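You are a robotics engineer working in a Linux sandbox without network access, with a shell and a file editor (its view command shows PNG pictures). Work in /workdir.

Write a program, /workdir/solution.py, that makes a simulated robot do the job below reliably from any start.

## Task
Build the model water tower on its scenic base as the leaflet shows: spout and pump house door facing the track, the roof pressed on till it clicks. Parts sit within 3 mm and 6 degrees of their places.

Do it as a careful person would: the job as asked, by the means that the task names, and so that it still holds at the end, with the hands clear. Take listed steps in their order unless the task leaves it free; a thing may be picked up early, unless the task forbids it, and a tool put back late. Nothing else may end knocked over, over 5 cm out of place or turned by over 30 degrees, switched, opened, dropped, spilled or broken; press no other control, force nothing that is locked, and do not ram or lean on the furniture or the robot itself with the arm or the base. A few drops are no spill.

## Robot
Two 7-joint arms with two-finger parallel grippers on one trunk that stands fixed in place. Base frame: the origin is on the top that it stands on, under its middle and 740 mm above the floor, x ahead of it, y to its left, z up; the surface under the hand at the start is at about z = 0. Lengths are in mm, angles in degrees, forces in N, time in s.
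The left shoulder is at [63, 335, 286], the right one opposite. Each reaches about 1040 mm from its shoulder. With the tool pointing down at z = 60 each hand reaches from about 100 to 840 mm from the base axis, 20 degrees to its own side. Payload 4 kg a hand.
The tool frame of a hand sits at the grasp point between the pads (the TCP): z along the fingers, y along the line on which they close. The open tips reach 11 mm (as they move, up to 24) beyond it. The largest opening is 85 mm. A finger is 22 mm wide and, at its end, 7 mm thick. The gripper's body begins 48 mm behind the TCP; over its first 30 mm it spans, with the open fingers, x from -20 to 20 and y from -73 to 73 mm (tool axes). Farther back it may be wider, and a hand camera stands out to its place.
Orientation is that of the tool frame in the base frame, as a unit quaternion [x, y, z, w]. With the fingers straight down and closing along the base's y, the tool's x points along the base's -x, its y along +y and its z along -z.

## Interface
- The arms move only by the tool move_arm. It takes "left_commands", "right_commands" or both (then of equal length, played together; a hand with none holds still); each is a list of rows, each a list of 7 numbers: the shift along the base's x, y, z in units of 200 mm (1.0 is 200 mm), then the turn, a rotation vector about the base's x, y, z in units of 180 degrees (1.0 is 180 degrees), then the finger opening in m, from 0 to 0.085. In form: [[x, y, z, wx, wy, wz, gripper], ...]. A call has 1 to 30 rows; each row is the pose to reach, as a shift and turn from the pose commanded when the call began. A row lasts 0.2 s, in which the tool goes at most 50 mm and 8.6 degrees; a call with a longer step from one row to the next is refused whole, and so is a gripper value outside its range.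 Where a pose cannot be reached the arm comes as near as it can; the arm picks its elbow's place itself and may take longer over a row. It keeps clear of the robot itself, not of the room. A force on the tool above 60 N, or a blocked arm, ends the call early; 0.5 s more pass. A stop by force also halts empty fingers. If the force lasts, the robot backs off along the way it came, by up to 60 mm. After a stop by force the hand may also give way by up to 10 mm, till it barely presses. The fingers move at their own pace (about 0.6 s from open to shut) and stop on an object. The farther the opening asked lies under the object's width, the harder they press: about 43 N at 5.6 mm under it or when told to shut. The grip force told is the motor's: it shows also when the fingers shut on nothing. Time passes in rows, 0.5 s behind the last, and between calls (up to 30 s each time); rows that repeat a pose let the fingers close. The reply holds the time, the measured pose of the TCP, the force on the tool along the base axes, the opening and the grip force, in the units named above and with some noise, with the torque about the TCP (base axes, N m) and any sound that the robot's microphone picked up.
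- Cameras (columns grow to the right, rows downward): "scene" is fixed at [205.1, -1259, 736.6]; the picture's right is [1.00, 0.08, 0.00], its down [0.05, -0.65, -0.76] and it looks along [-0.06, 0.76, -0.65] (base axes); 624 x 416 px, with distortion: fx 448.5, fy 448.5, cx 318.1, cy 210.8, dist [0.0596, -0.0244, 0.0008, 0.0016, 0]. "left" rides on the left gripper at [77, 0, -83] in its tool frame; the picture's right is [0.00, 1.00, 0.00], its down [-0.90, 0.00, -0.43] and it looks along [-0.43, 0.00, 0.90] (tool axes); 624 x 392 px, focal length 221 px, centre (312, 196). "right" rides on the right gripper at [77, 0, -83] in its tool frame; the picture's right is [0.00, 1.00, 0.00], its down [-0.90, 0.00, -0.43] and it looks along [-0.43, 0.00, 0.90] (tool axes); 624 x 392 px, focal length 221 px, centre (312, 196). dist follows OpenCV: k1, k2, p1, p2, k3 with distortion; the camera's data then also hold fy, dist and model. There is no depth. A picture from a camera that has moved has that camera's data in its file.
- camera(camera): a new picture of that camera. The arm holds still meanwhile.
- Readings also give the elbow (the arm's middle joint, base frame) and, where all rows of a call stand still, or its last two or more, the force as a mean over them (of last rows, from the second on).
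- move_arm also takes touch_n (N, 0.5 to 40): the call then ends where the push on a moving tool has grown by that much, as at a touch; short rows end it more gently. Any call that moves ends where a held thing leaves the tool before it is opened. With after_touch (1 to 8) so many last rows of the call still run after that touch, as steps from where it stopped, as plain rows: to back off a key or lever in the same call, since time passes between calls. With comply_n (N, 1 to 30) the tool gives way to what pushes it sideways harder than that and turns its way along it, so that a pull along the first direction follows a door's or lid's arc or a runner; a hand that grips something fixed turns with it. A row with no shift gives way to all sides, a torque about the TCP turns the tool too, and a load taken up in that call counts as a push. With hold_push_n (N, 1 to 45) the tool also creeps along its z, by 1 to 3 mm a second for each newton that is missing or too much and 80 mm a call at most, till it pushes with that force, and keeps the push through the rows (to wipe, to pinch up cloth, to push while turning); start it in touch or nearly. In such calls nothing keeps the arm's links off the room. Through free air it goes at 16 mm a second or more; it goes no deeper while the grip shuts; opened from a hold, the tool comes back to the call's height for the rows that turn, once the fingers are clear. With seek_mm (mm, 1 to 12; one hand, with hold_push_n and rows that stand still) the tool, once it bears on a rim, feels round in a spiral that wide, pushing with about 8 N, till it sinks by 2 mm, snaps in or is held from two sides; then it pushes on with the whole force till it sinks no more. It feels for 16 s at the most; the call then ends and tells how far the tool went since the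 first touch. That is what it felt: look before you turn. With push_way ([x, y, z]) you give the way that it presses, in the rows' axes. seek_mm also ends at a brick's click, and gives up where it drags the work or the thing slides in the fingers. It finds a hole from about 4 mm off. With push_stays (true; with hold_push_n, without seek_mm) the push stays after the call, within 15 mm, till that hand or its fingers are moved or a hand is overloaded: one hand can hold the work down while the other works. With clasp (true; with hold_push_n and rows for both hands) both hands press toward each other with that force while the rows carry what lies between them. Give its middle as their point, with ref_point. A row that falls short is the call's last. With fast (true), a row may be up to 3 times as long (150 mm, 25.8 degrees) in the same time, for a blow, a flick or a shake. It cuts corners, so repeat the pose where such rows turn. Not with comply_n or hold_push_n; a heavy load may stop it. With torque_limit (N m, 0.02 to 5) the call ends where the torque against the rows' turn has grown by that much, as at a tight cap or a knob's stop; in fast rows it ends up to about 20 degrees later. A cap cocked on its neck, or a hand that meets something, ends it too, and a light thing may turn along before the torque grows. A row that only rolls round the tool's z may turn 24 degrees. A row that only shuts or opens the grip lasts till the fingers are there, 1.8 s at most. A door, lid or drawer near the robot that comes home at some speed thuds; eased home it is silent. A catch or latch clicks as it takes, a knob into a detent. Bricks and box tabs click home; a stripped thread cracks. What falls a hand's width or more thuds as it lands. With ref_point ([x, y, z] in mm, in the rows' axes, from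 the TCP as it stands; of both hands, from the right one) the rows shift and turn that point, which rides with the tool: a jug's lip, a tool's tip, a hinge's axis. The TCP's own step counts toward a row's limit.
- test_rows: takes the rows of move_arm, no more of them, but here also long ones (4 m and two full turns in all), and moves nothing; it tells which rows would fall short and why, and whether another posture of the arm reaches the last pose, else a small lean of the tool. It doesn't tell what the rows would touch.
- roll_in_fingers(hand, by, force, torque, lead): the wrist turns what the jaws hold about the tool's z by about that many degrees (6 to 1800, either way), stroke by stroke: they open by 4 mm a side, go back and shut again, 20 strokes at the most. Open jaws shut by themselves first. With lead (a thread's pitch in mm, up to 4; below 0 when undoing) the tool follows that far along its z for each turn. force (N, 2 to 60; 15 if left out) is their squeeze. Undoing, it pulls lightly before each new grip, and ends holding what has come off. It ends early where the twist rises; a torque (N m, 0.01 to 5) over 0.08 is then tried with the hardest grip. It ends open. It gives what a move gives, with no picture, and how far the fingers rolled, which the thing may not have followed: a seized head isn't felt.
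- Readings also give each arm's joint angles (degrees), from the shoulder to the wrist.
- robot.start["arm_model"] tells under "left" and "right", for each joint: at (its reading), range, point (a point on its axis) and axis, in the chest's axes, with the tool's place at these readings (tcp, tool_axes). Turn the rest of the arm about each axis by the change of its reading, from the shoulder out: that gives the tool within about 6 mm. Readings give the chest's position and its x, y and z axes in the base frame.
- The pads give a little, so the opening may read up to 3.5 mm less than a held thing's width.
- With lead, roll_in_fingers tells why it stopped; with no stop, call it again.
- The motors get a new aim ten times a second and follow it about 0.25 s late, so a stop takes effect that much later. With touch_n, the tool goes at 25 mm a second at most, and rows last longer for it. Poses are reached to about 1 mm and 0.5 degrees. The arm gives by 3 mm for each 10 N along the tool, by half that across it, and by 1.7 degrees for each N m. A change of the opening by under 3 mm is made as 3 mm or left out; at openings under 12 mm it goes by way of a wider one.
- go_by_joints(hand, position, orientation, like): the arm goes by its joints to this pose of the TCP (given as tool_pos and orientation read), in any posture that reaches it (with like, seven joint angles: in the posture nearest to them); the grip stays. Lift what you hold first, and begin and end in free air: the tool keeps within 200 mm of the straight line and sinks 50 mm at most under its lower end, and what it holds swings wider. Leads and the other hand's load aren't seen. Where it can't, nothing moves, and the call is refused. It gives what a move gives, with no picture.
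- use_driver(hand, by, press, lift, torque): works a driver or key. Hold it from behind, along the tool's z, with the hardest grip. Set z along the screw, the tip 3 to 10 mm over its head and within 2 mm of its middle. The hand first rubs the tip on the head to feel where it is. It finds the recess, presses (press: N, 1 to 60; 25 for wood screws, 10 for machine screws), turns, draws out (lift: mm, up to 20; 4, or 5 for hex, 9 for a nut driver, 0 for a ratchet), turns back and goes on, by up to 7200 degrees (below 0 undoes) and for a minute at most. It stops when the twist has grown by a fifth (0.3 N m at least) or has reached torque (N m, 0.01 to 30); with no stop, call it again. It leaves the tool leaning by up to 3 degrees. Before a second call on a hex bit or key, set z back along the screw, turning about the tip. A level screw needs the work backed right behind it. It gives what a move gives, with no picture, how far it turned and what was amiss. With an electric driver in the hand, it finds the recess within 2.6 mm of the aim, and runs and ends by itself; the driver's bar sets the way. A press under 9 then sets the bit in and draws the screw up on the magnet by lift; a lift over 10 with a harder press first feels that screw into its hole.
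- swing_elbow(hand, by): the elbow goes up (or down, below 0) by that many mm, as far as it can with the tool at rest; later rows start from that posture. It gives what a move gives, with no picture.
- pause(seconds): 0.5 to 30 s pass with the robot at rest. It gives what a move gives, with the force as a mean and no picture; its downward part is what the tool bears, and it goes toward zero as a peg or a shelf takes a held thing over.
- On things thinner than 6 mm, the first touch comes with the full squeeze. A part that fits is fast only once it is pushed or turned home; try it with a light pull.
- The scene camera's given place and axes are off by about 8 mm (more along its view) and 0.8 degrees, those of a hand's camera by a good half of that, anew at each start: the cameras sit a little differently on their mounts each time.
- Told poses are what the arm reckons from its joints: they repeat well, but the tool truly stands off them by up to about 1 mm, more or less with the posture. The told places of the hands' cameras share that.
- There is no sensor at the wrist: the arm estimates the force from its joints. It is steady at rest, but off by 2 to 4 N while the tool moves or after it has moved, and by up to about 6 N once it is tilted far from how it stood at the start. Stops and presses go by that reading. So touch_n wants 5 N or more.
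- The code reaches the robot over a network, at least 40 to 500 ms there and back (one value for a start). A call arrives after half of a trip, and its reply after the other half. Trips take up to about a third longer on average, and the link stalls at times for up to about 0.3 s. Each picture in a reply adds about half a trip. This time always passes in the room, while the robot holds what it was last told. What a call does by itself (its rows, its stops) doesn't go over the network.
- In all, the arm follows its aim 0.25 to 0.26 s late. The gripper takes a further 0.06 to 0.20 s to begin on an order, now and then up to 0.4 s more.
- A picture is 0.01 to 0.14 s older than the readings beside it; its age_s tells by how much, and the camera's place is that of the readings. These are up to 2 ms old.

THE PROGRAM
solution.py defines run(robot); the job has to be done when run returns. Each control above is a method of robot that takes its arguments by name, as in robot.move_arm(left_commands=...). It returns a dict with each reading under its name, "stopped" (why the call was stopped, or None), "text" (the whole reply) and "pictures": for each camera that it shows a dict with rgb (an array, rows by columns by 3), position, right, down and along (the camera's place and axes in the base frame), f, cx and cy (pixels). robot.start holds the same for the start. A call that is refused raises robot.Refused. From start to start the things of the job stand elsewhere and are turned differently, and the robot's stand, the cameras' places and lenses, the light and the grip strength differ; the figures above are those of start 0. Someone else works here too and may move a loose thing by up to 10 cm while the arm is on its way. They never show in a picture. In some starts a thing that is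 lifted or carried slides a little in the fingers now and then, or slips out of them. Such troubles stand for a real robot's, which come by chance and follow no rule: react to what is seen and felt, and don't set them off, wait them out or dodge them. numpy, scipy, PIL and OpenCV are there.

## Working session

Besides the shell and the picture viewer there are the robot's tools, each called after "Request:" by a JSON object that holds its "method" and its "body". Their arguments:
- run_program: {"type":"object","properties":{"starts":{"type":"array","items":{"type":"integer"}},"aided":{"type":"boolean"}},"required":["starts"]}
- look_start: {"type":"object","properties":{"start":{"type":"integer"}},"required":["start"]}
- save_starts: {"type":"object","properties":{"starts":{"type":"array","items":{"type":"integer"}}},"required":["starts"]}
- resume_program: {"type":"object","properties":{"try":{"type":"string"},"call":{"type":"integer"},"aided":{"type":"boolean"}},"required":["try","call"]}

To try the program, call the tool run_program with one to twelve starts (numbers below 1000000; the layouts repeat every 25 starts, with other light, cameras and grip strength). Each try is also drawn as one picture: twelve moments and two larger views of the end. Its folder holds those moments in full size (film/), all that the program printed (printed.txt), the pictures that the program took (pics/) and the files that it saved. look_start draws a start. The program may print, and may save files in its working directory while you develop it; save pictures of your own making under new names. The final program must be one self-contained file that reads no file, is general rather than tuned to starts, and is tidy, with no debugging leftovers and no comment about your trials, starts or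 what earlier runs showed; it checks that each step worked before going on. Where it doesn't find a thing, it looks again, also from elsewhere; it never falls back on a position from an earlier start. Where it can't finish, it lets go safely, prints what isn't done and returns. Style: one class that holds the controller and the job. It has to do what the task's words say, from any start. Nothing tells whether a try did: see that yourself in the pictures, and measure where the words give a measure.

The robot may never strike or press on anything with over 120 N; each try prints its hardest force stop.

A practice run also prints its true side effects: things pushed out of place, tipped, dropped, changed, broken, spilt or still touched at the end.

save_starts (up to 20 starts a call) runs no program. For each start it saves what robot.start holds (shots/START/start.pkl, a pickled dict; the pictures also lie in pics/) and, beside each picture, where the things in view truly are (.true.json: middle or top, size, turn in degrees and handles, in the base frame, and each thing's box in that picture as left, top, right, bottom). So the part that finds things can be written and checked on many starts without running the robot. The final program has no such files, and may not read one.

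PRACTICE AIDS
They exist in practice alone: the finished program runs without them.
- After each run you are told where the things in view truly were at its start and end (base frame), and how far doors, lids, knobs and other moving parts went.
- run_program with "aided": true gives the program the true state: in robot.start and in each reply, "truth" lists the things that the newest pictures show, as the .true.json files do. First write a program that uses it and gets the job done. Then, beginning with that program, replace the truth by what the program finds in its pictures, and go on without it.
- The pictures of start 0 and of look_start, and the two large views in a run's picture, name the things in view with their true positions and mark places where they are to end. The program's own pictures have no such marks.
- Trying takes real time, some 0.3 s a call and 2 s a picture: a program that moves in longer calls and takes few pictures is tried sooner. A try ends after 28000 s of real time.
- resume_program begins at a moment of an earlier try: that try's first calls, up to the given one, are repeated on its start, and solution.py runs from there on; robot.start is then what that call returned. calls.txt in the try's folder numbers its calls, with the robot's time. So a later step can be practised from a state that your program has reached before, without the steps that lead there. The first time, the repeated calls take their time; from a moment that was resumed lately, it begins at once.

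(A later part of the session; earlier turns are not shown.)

View /workdir/tmp/sheet0.png

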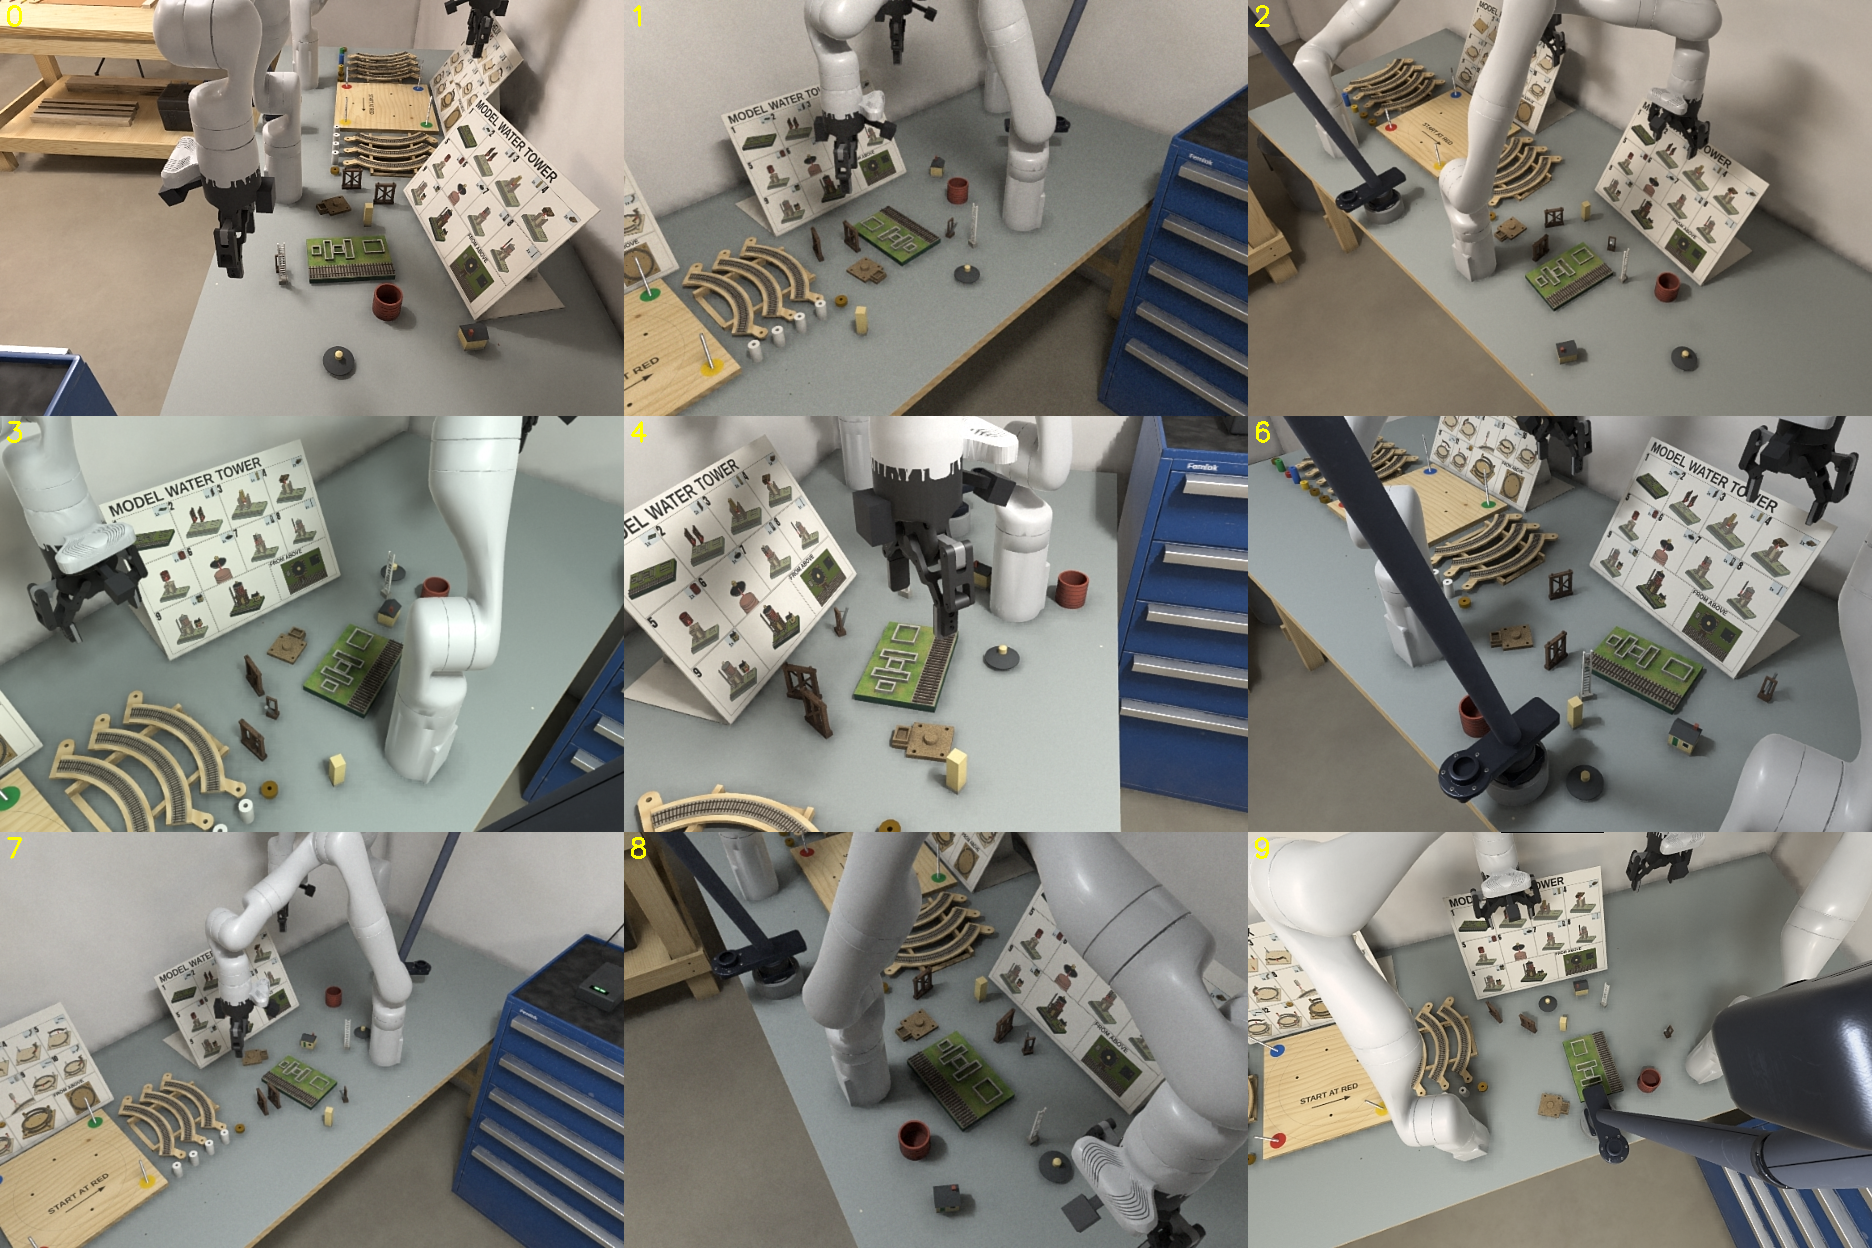

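View /workdir/tmp/sheet1.png

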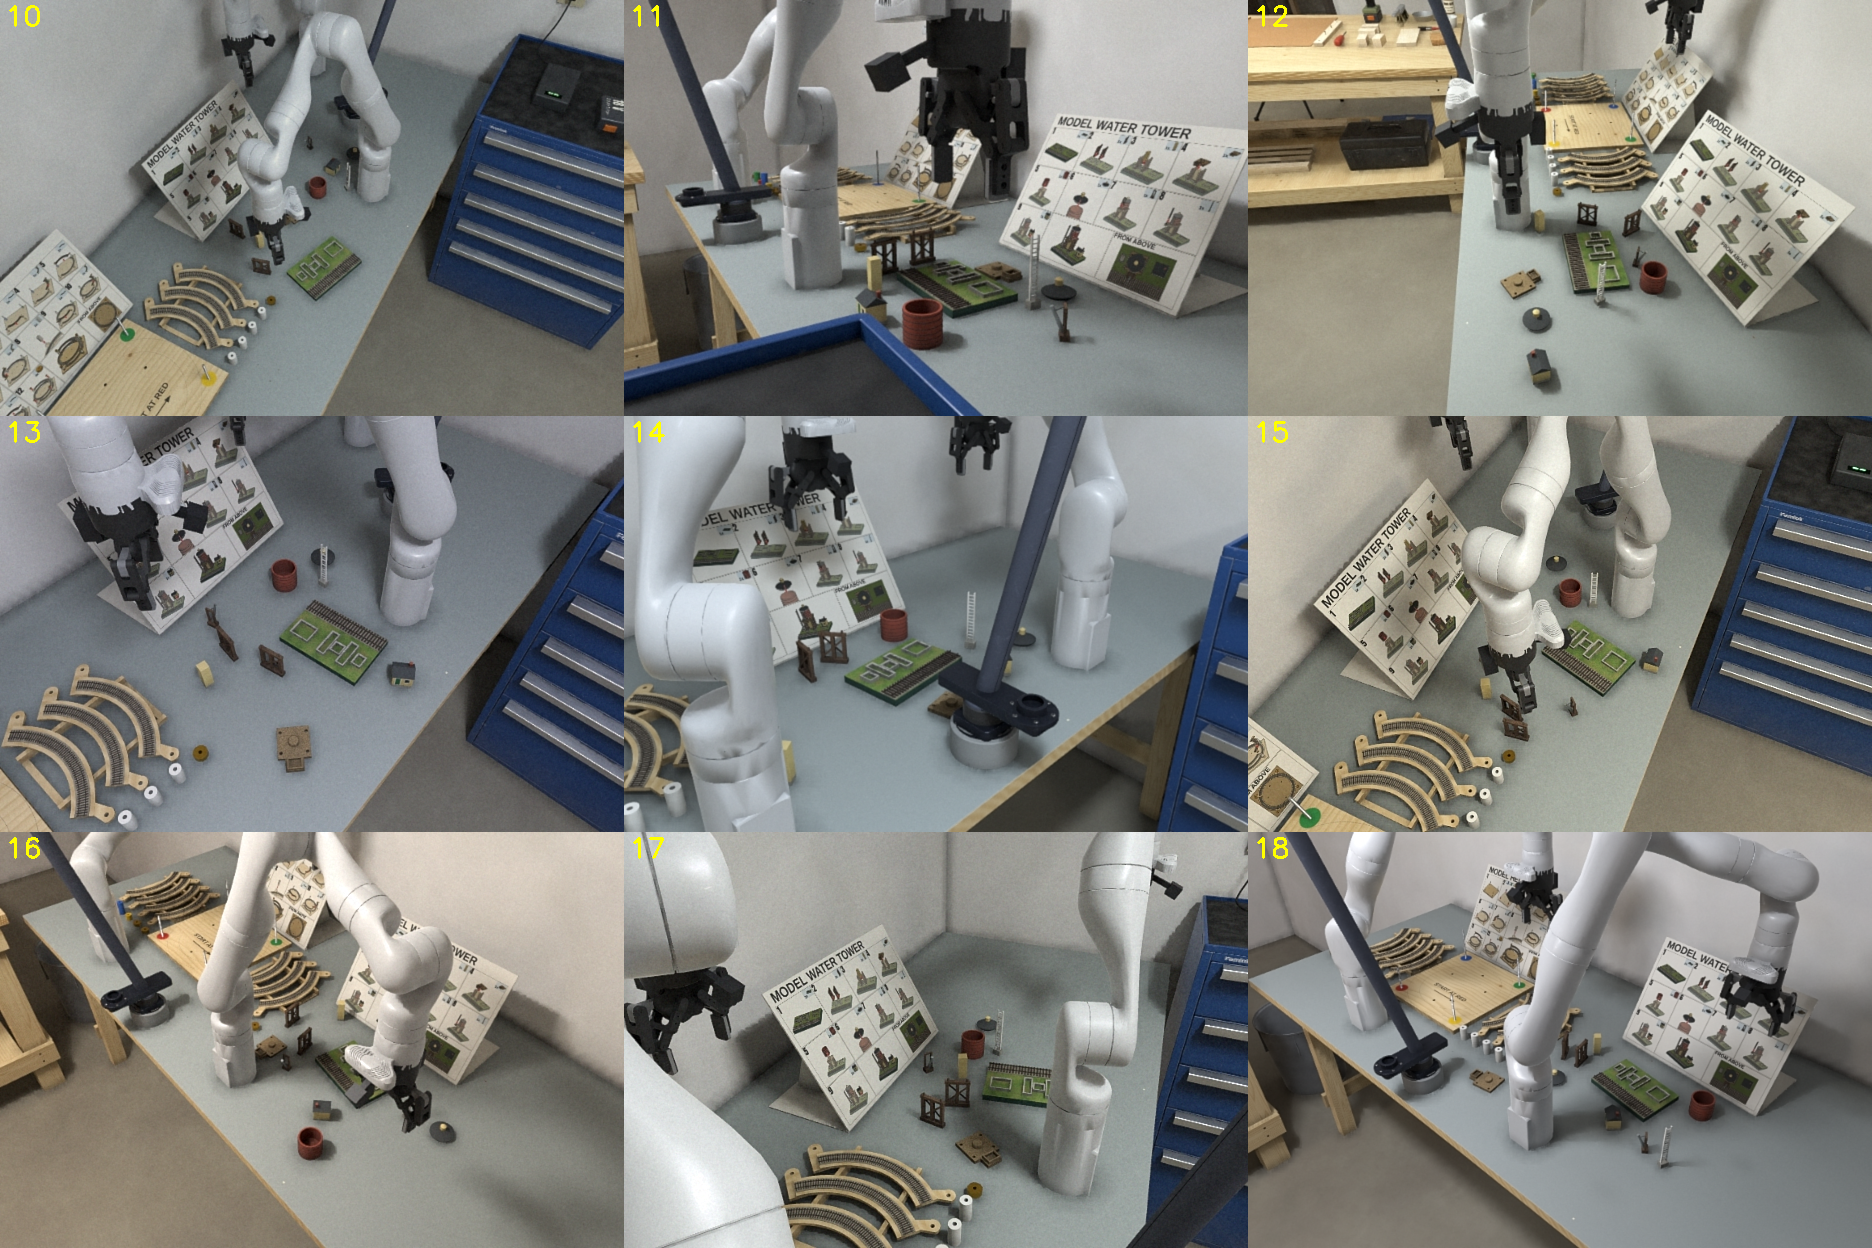

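View /workdir/tmp/sheet2.png

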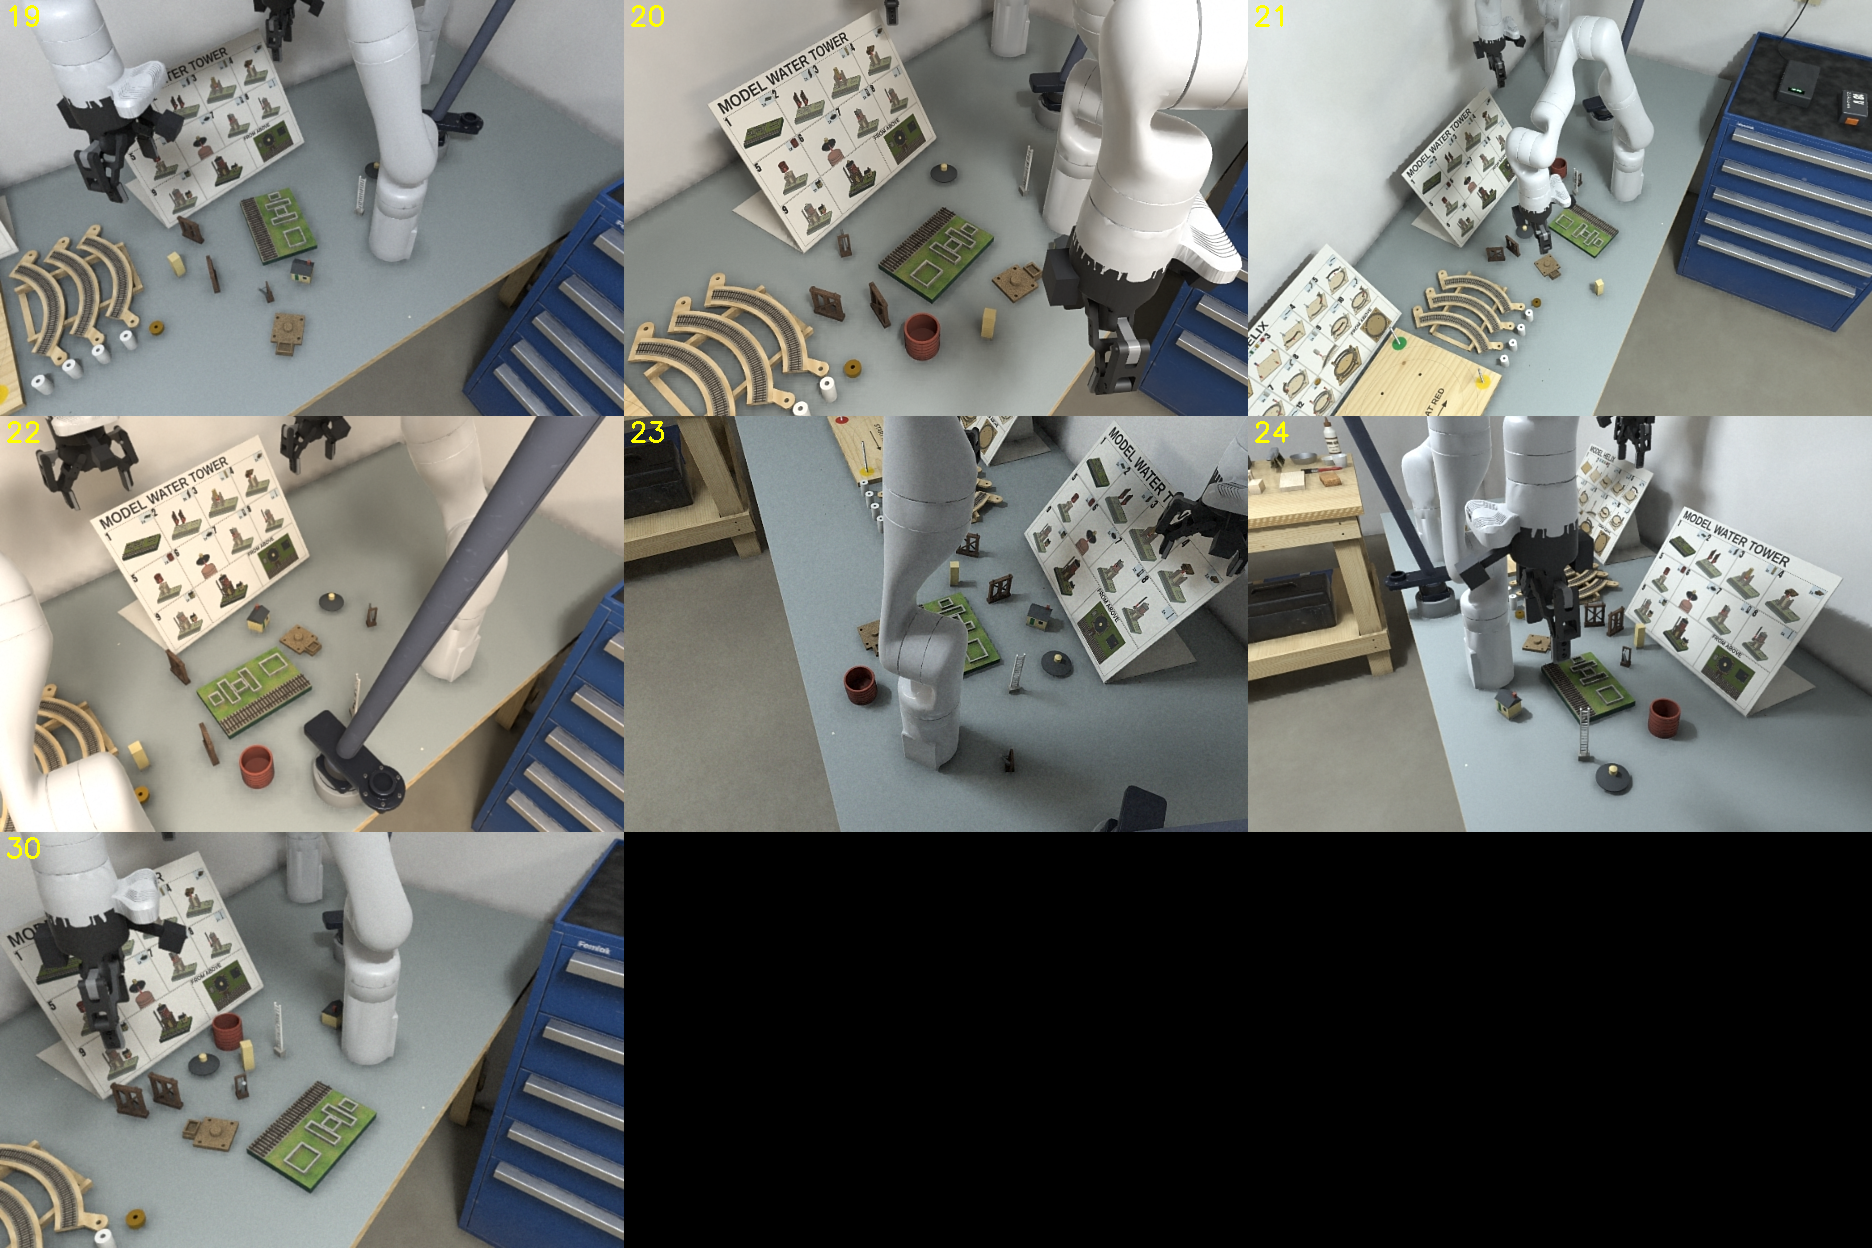

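```bash
cd /workdir; cat > tmp/lf.py <<'E'
import json,glob,os
for i in sorted(int(os.path.basename(p)) for p in glob.glob('shots/*')):
    T={}
    for c in ['scene','left','right']:
        for t in json.load(open(f'shots/{i}/pics/000_{c}.true.json'))['things']:
            T[(t['name'],tuple(t['centre']))]=t
    for t in T.values():
        if 'leaflet' in t['name']: print(i,{k:v for k,v in t.items() if k!='box'})
ks=set()
for f in glob.glob('shots/*/pics/*.true.json'):
    for t in json.load(open(f))['things']: ks|=set(t.keys()); 
print(ks)
S={}
for f in glob.glob('shots/*/pics/*.true.json'):
    for t in json.load(open(f))['things']: S.setdefault(t['name'],set()).add(tuple(t['size']))
print(S)
E
python3 tmp/lf.py; python3 -c "
import importlib
for m in ['numba','torch','sklearn','skimage','matplotlib','mujoco','trimesh']:
    try: importlib.import_module(m); print(m,'ok')
    except Exception as e: print(m,'no')
"; which gcc g++; free -g; df -h /workdir
```

```text
0 {'name': 'helix leaflet', 'centre': [619.0, 165.0, 133.0], 'size': [420.0, 193.0, 265.0], 'yaw': -90.0, 'tilt': 0, 'foot_top_z': [0.0, 265.0]}
2 {'name': 'water tower leaflet', 'centre': [534.0, -578.0, 133.0], 'size': [420.0, 193.0, 265.0], 'yaw': -99.0, 'tilt': 0, 'foot_top_z': [0.0, 265.0]}
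2 {'name': 'helix leaflet', 'centre': [619.0, 165.0, 133.0], 'size': [420.0, 193.0, 265.0], 'yaw': -90.0, 'tilt': 0, 'foot_top_z': [0.0, 265.0]}
4 {'name': 'water tower leaflet', 'centre': [487.0, 143.0, 133.0], 'size': [420.0, 193.0, 265.0], 'yaw': -139.0, 'tilt': 0, 'foot_top_z': [0.0, 265.0]}
6 {'name': 'water tower leaflet', 'centre': [532.0, 56.0, 133.0], 'size': [420.0, 193.0, 265.0], 'yaw': -100.0, 'tilt': 0, 'foot_top_z': [0.0, 265.0]}
7 {'name': 'water tower leaflet', 'centre': [542.0, 177.0, 133.0], 'size': [420.0, 193.0, 265.0], 'yaw': -132.0, 'tilt': 0, 'foot_top_z': [0.0, 265.0]}
9 {'name': 'water tower leaflet', 'centre': [553.0, 14.0, 133.0], 'size': [420.0, 193.0, 265.0], 'yaw': -93.0, 'tilt': 0, 'foot_top_z': [0.0, 265.0]}
10 {'name': 'water tower leaflet', 'centre': [525.0, 156.0, 133.0], 'size': [420.0, 193.0, 265.0], 'yaw': -138.0, 'tilt': 0, 'foot_top_z': [0.0, 265.0]}
11 {'name': 'helix leaflet', 'centre': [619.0, 165.0, 133.0], 'size': [420.0, 193.0, 265.0], 'yaw': -90.0, 'tilt': 0, 'foot_top_z': [0.0, 265.0]}
12 {'name': 'helix leaflet', 'centre': [619.0, 165.0, 133.0], 'size': [420.0, 193.0, 265.0], 'yaw': -90.0, 'tilt': 0, 'foot_top_z': [0.0, 265.0]}
13 {'name': 'water tower leaflet', 'centre': [508.0, 135.0, 133.0], 'size': [420.0, 193.0, 265.0], 'yaw': -130.0, 'tilt': 0, 'foot_top_z': [0.0, 265.0]}
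14 {'name': 'water tower leaflet', 'centre': [531.0, -22.0, 133.0], 'size': [420.0, 193.0, 265.0], 'yaw': -86.0, 'tilt': 0, 'foot_top_z': [0.0, 265.0]}
16 {'name': 'helix leaflet', 'centre': [619.0, 165.0, 133.0], 'size': [420.0, 193.0, 265.0], 'yaw': -90.0, 'tilt': 0, 'foot_top_z': [0.0, 265.0]}
17 {'name': 'helix leaflet', 'centre': [619.0, 165.0, 133.0], 'size': [420.0, 193.0, 265.0], 'yaw': -90.0, 'tilt': 0, 'foot_top_z': [0.0, 265.0]}
18 {'name': 'water tower leaflet', 'centre': [563.0, -481.0, 133.0], 'size': [420.0, 193.0, 265.0], 'yaw': -94.0, 'tilt': 0, 'foot_top_z': [0.0, 265.0]}
19 {'name': 'water tower leaflet', 'centre': [517.0, 167.0, 133.0], 'size': [420.0, 193.0, 265.0], 'yaw': -123.0, 'tilt': 0, 'foot_top_z': [0.0, 265.0]}
20 {'name': 'water tower leaflet', 'centre': [500.0, 159.0, 133.0], 'size': [420.0, 193.0, 265.0], 'yaw': -130.0, 'tilt': 0, 'foot_top_z': [0.0, 265.0]}
21 {'name': 'water tower leaflet', 'centre': [528.0, 151.0, 133.0], 'size': [420.0, 193.0, 265.0], 'yaw': -139.0, 'tilt': 0, 'foot_top_z': [0.0, 265.0]}
22 {'name': 'water tower leaflet', 'centre': [547.0, -107.0, 133.0], 'size': [420.0, 193.0, 265.0], 'yaw': -81.0, 'tilt': 0, 'foot_top_z': [0.0, 265.0]}
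23 {'name': 'water tower leaflet', 'centre': [517.0, 140.0, 133.0], 'size': [420.0, 193.0, 265.0], 'yaw': -141.0, 'tilt': 0, 'foot_top_z': [0.0, 265.0]}
24 {'name': 'helix leaflet', 'centre': [619.0, 265.0, 133.0], 'size': [420.0, 193.0, 265.0], 'yaw': -90.0, 'tilt': 0, 'foot_top_z': [0.0, 265.0]}
30 {'name': 'water tower leaflet', 'centre': [445.0, 165.0, 133.0], 'size': [420.0, 193.0, 265.0], 'yaw': -137.0, 'tilt': 0, 'foot_top_z': [0.0, 265.0]}
{'foot_top_z', 'yaw', 'name', 'size', 'box', 'tilt', 'centre'}
{'scenic base': {(184.0, 124.0, 21.0)}, 'timber bent': {(12.0, 52.0, 68.0)}, 'pipe housing': {(18.0, 18.0, 62.0)}, 'tower ladder': {(14.0, 20.0, 118.0)}, 'pump house': {(42.0, 36.0, 52.0)}, 'tank platform': {(58.0, 80.0, 15.0)}, 'water tank': {(55.0, 55.0, 50.0)}, 'water spout': {(20.0, 28.0, 50.0)}, 'tank roof': {(57.0, 57.0, 32.0)}, 'track curve': {(80.0, 283.0, 20.0)}, 'white spacer': {(20.0, 20.0, 38.0)}, 'thumb nut': {(26.0, 26.0, 14.0)}, 'water tower leaflet': {(420.0, 193.0, 265.0)}, 'helix leaflet': {(420.0, 193.0, 265.0)}}
numba no
torch no
sklearn no
skimage no
matplotlib no
mujoco ok
trimesh no
               total        used        free      shared  buff/cache   available
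Mem:               3           0           3           0           0           3
Swap:              0           0           0
Filesystem      Size  Used Avail Use% Mounted on
/dev/vda        252G  1.5G   80G   2% /which: no gcc in (/usr/local/sbin:/usr/local/bin:/usr/sbin:/usr/bin:/sbin:/bin)
which: no g++ in (/usr/local/sbin:/usr/local/bin:/usr/sbin:/usr/bin:/sbin:/bin)
```

```bash
cd /workdir; mkdir -p dev; cat > dev/explib.py <<'E'
import numpy as np, pickle, time, cv2
from scipy.spatial.transform import Rotation as Rot
CAM=np.array([77.,0,-83])
def down(yaw=0,pitch=0,roll=0):
    # yaw about z; pitch>0 tilts fingers forward (away from the camera side)
    R0=np.diag([-1.,1,-1])
    return Rot.from_euler('z',yaw,degrees=True).as_matrix()@Rot.from_euler('y',-pitch,degrees=True).as_matrix()@Rot.from_euler('x',roll,degrees=True).as_matrix()@R0
class H:
    def __init__(s,robot):
        s.r=robot; s.last=robot.start; s.g={h:min(.085,robot.start[h+'_finger_gap']/1000) for h in('left','right')}; s.log=[]
    def pose(s,h): return np.array(s.last[h+'_tool_pos'],float),Rot.from_quat(s.last[h+'_orientation']).as_matrix()
    def go(s,h,p,R=None,g=None,step=40,ang=8,**kw):
        p0,R0=s.pose(h)
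        if R is None: R=R0
        if g is not None: s.g[h]=g
        d=np.array(p,float)-p0; w=Rot.from_matrix(R@R0.T).as_rotvec(degrees=True)
        n=int(max(1,np.ceil(np.linalg.norm(d)/step),np.ceil(np.linalg.norm(w)/ang)))
        if n>30:
            s.go(h,p0+d/2,Rot.from_rotvec(w/2,degrees=True).as_matrix()@R0,g,step,ang,**kw); return s.go(h,p,R,g,step,ang,**kw)
        rows=[[*(d*k/n/200),*(w*k/n/180),s.g[h]] for k in range(1,n+1)]
        t=time.time()
        s.last=s.r.move_arm(**{h+'_commands':rows},**kw)
        q,Q=s.pose(h)
        print('go',h,np.round(p,1),'err',np.round(q-p,1),round(np.degrees(Rot.from_matrix(Q@R.T).magnitude()),2),'F',s.last[h+'_wrist_force'],'gap',s.last[h+'_finger_gap'],s.last[h+'_finger_force'],'J',s.last[h+'_joint angles'],s.last['stopped'],'t',s.last['time'],list(s.last.get('pictures',{})), round(time.time()-t,1))
        return s.last
    def snap(s,h,tag=''):
        r=s.r.camera(camera=h)
        s.log.append((tag,h,r)); return r
    def look(s,h,target,dist,yaw,pitch,tag=''):
        R=down(yaw,pitch); al=R@np.array([-.43,0,.903]); c=np.array(target,float)-dist*al
        s.go(h,c-R@CAM,R); return s.snap(h,tag)
    def save(s,n='log.pkl'): pickle.dump(s.log,open(n,'wb'))
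E
cat > dev/e1.py <<'E'
def run(robot):
    s=H(robot); h='left'
    s.go('right',[380,-420,320])
    s.go(h,[380,60,300])
    print(s.last['text'])
    yaw=-3
    u=np.array([np.cos(np.radians(yaw)),np.sin(np.radians(yaw)),0]); v=np.array([-u[1],u[0],0])
    c=np.array([553,14,0.])
    def pt(a,b): return c-96*u+v*a+b*(np.sin(np.radians(27))*u+np.array([0,0,np.cos(np.radians(27))]))
    r=s.look(h,pt(0,170),260,yaw,30,'all'); print(r['text']); print(r.keys())
    for b in (215,130,50):
        for a in (105,0,-105):
            s.look(h,pt(a,b),160,yaw,25 if b>60 else 15,f'{a}_{b}')
    s.save()
E
cat dev/explib.py dev/e1.py > solution.py
```

```text
(no output)
```

Request:
{"method": "run_program", "body": {"starts": [9], "aided": true}}

```text
start 9: the program ran to its end; ended at 30 s after 22 calls; force stops 0; side effects: none; picture: runs/004_start9/film.png
truly, at the start (base frame, mm): scenic base middle [154.0, -37.0, 11.0], turned -2.0 degrees; timber bent middle [327.0, 102.0, 34.0], turned -51.0 degrees; timber bent middle [394.0, 187.0, 34.0], turned -65.0 degrees; pipe housing middle [292.0, 6.0, 31.0], turned 63.0 degrees; tower ladder middle [331.0, -136.0, 59.0], turned -65.0 degrees; pump house middle [400.0, -85.0, 26.0], turned 84.0 degrees; tank platform middle [77.0, 100.0, 8.0], turned -28.0 degrees; water tank middle [60.0, -165.0, 25.0], turned -111.0 degrees; water spout middle [178.0, -271.0, 25.0], turned -178.0 degrees; tank roof middle [386.0, 25.0, 16.0], turned 30.0 degrees; water tower leaflet middle [553.0, 14.0, 133.0], turned -93.0 degrees; track curve middle [352.0, 311.0, 20.0], turned -90.0 degrees; track curve middle [352.0, 375.0, 20.0], turned -90.0 degrees
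truly, at the end (base frame, mm): scenic base middle [154.0, -37.0, 11.0], turned -2.0 degrees; timber bent middle [327.0, 102.0, 34.0], turned -51.0 degrees; timber bent middle [394.0, 187.0, 34.0], turned -65.0 degrees; pipe housing middle [292.0, 6.0, 31.0], turned 63.0 degrees; tower ladder middle [331.0, -136.0, 59.0], turned -65.0 degrees; pump house middle [400.0, -85.0, 26.0], turned 84.0 degrees; tank platform middle [77.0, 100.0, 8.0], turned -28.0 degrees; water tank middle [60.0, -165.0, 25.0], turned -111.0 degrees; water spout middle [178.0, -271.0, 25.0], turned -178.0 degrees; tank roof middle [386.0, 25.0, 16.0], turned 30.0 degrees; water tower leaflet middle [553.0, 14.0, 133.0], turned -93.0 degrees; track curve middle [352.0, 311.0, 20.0], turned -90.0 degrees
] 1.1
go left [380  60 300] err [-0.5 -0.2 -0.2] 0.23 F [1.1, -0.8, 1.1] gap 85.3 0.0 J [15.0, 19.2, -34.8, 88.4, 11.3, 75.8, 128.9] None t 3.2 [] 0.7
time: 3.2
left_tool_pos: [379.5, 59.8, 299.8]
left_orientation: [0.0, 1.0, 0.0, 0.002]
left_wrist_force: [1.1, -0.8, 1.1]
left_moment: [0.4, 0.21, -0.1]
left_finger_gap: 85.3
left_finger_force: 0.0
left_joint angles: [15.0, 19.2, -34.8, 88.4, 11.3, 75.8, 128.9]
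left_elbow: [192.1, 300.9, 683.8]
right_tool_pos: [379.8, -419.8, 320.3]
right_orientation: [0.0, 1.0, 0.0, 0.001]
right_wrist_force: [1.5, 1.0, -0.1]
right_moment: [0.06, 0.41, -0.12]
right_finger_gap: 85.3
right_finger_force: 0.0
right_joint angles: [-76.7, 36.2, -101.2, 98.8, 35.4, 89.3, 152.5]
right_elbow: [103.0, -570.2, 628.9]
left joints allow a turn about the tool's z of: [90.0, -320.0]
chest position: [0.1, -0.0, 285.7]
chest axes: [[1.0, 0.0, 0.0], [0.0, 1.0, 0.0], [0.0, 0.0, 1.0]]
go left [428.3  20.5 265.5] err [ 0.9 -0.2  0.2] 0.47 F [2.0, -0.3, -0.6] gap 85.3 0.0 J [33.2, 15.9, -26.4, 105.8, 42.2, 49.6, 100.2] None t 4.8 [] 0.8
taken
dict_keys(['stopped', 'text', 'taken', 'truth', 'pictures'])
go left [541.6 119.7 250.8] err [0.4 0.9 0.1] 0.5 F [1.6, -3.3, -0.9] gap 85.3 0.0 J [10.1, 20.3, -26.2, 100.8, 31.9, 42.3, 129.4] None t 7.1 [] 1.2
go left [536.1  14.9 250.8] err [-0.3 -0.7 -0.3] 0.43 F [1.1, -0.9, -0.2] gap 85.3 0.1 J [25.5, 27.8, -24.9, 89.3, 37.2, 52.0, 116.9] None t 9.2 [] 0.8
go left [530.6 -90.  250.8] err [-0.3 -0.1  0. ] 0.24 F [1.5, -1.1, -2.6] gap 85.3 0.0 J [37.1, 36.8, -24.3, 73.6, 39.0, 61.3, 111.8] None t 11.6 [] 1.4
go left [503.  121.8 175. ] err [-0.  -1.2  0.5] 0.09 F [1.2, 0.1, -1.3] gap 85.3 0.0 J [17.5, 22.5, -19.9, 113.6, 43.4, 30.2, 113.0] None t 15.0 [] 1.7
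go left [497.5  16.9 175. ] err [0.4 1.9 0.6] 0.09 F [2.7, -1.2, -0.2] gap 85.3 0.0 J [30.4, 29.1, -20.2, 102.5, 44.5, 39.6, 103.7] None t 17.9 [] 1.1
go left [492.  -87.9 175. ] err [-0.3 -0.3 -1.1] 0.29 F [0.5, -0.1, 0.2] gap 85.3 0.0 J [41.2, 37.8, -20.7, 86.9, 44.4, 49.8, 99.7] None t 20.0 [] 1.2
go left [477.3 123.1 106.1] err [ 0.3 -1.   0.1] 0.25 F [0.3, -1.9, -1.0] gap 85.3 0.1 J [14.3, 31.3, -23.2, 112.9, 40.1, 30.7, 116.5] None t 23.6 [] 1.5
go left [471.8  18.3 106.1] err [-0.4  1.4  0.7] 0.46 F [0.8, -1.9, -1.1] gap 85.3 0.0 J [27.2, 36.6, -23.2, 101.9, 39.4, 39.0, 107.6] None t 26.6 [] 1.3
go left [466.3 -86.6 106.1] err [-0.  -0.6 -0.7] 0.23 F [1.7, -0.8, -2.4] gap 85.3 0.1 J [37.8, 44.5, -23.7, 85.7, 38.3, 49.2, 104.2] None t 28.7 [] 0.8
```

```bash
cd /workdir; ls runs/004_start9 runs/004_start9/pics; head -5 runs/004_start9/calls.txt; python3 -c "
import cv2,glob,numpy as np
fs=sorted(glob.glob('runs/004_start9/pics/*left.png'))
print(fs)
ims=[cv2.imread(f) for f in fs[2:]]
cv2.imwrite('tmp/a.png',np.vstack([np.hstack(ims[r*3:r*3+3]) for r in range(3)]))
"
```

```text
runs/004_start9:
calls.txt
film
film.png
log.pkl
pics
printed.txt
solution.py

runs/004_start9/pics:
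000_left.json
000_left.png
000_right.json
000_right.png
000_scene.json
000_scene.png
004_left.json
004_left.png
007_left.json
007_left.png
009_left.json
009_left.png
012_left.json
012_left.png
014_left.json
014_left.png
017_left.json
017_left.png
019_left.json
019_left.png
022_left.json
022_left.png
024_left.json
024_left.png
027_left.json
027_left.png
1 1.7 s move_arm
2 3.2 s move_arm
3 4.8 s move_arm
4 5.2 s camera
5 7.1 s move_arm
['runs/004_start9/pics/000_left.png', 'runs/004_start9/pics/004_left.png', 'runs/004_start9/pics/007_left.png', 'runs/004_start9/pics/009_left.png', 'runs/004_start9/pics/012_left.png', 'runs/004_start9/pics/014_left.png', 'runs/004_start9/pics/017_left.png', 'runs/004_start9/pics/019_left.png', 'runs/004_start9/pics/022_left.png', 'runs/004_start9/pics/024_left.png', 'runs/004_start9/pics/027_left.png']
```

View /workdir/tmp/a.png

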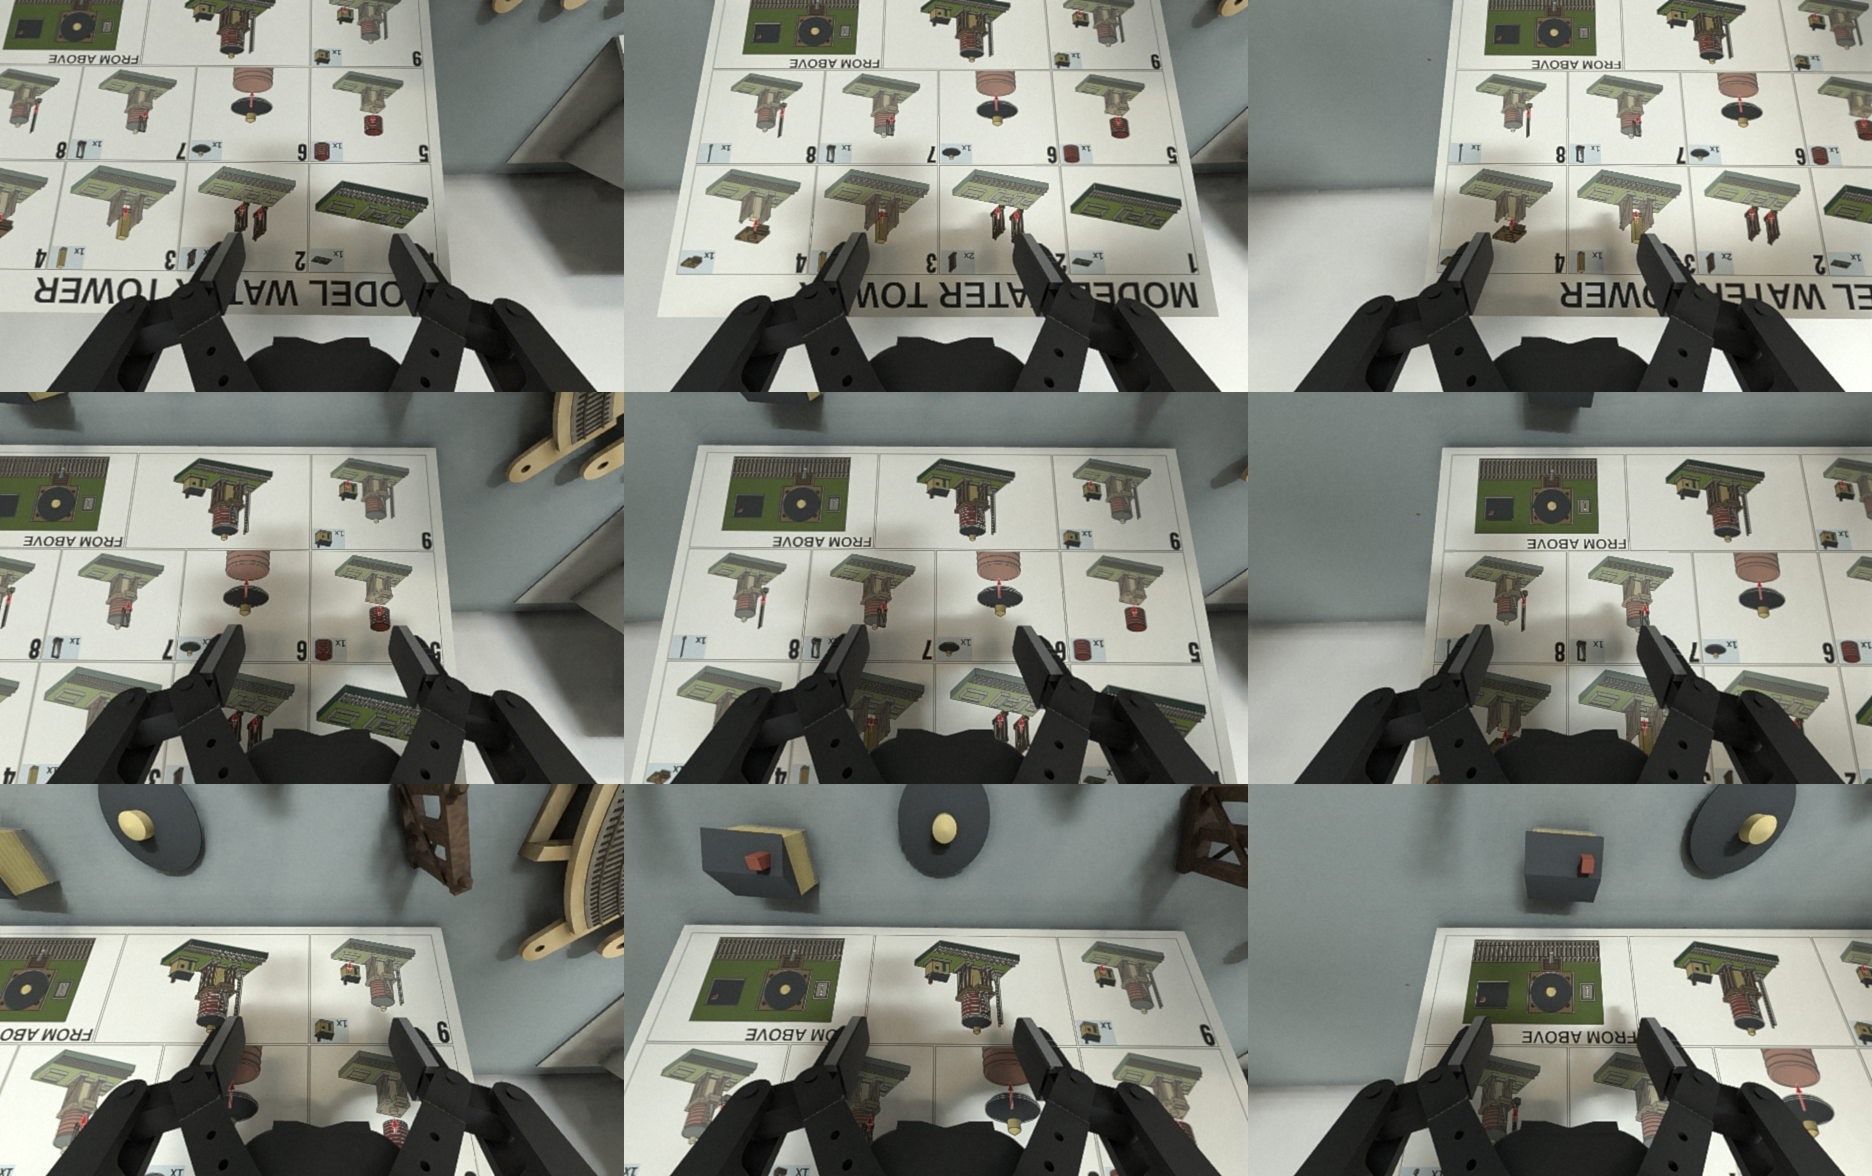

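```bash
cd /workdir; python3 -c "
import cv2,numpy as np
P='runs/004_start9/pics/'
def c(f,x0,y0,x1,y1,s): 
    im=cv2.imread(P+f)[y0:y1,x0:x1][::-1,::-1]; return cv2.resize(im,None,fx=s,fy=s,interpolation=cv2.INTER_CUBIC)
a=c('027_left.png',200,140,600,265,4)
b=c('017_left.png',110,150,510,275,4)
d=c('009_left.png',70,160,570,285,3.2)
cv2.imwrite('tmp/a.png',np.vstack([a,b,d]))
"
```

```text
(no output)
```

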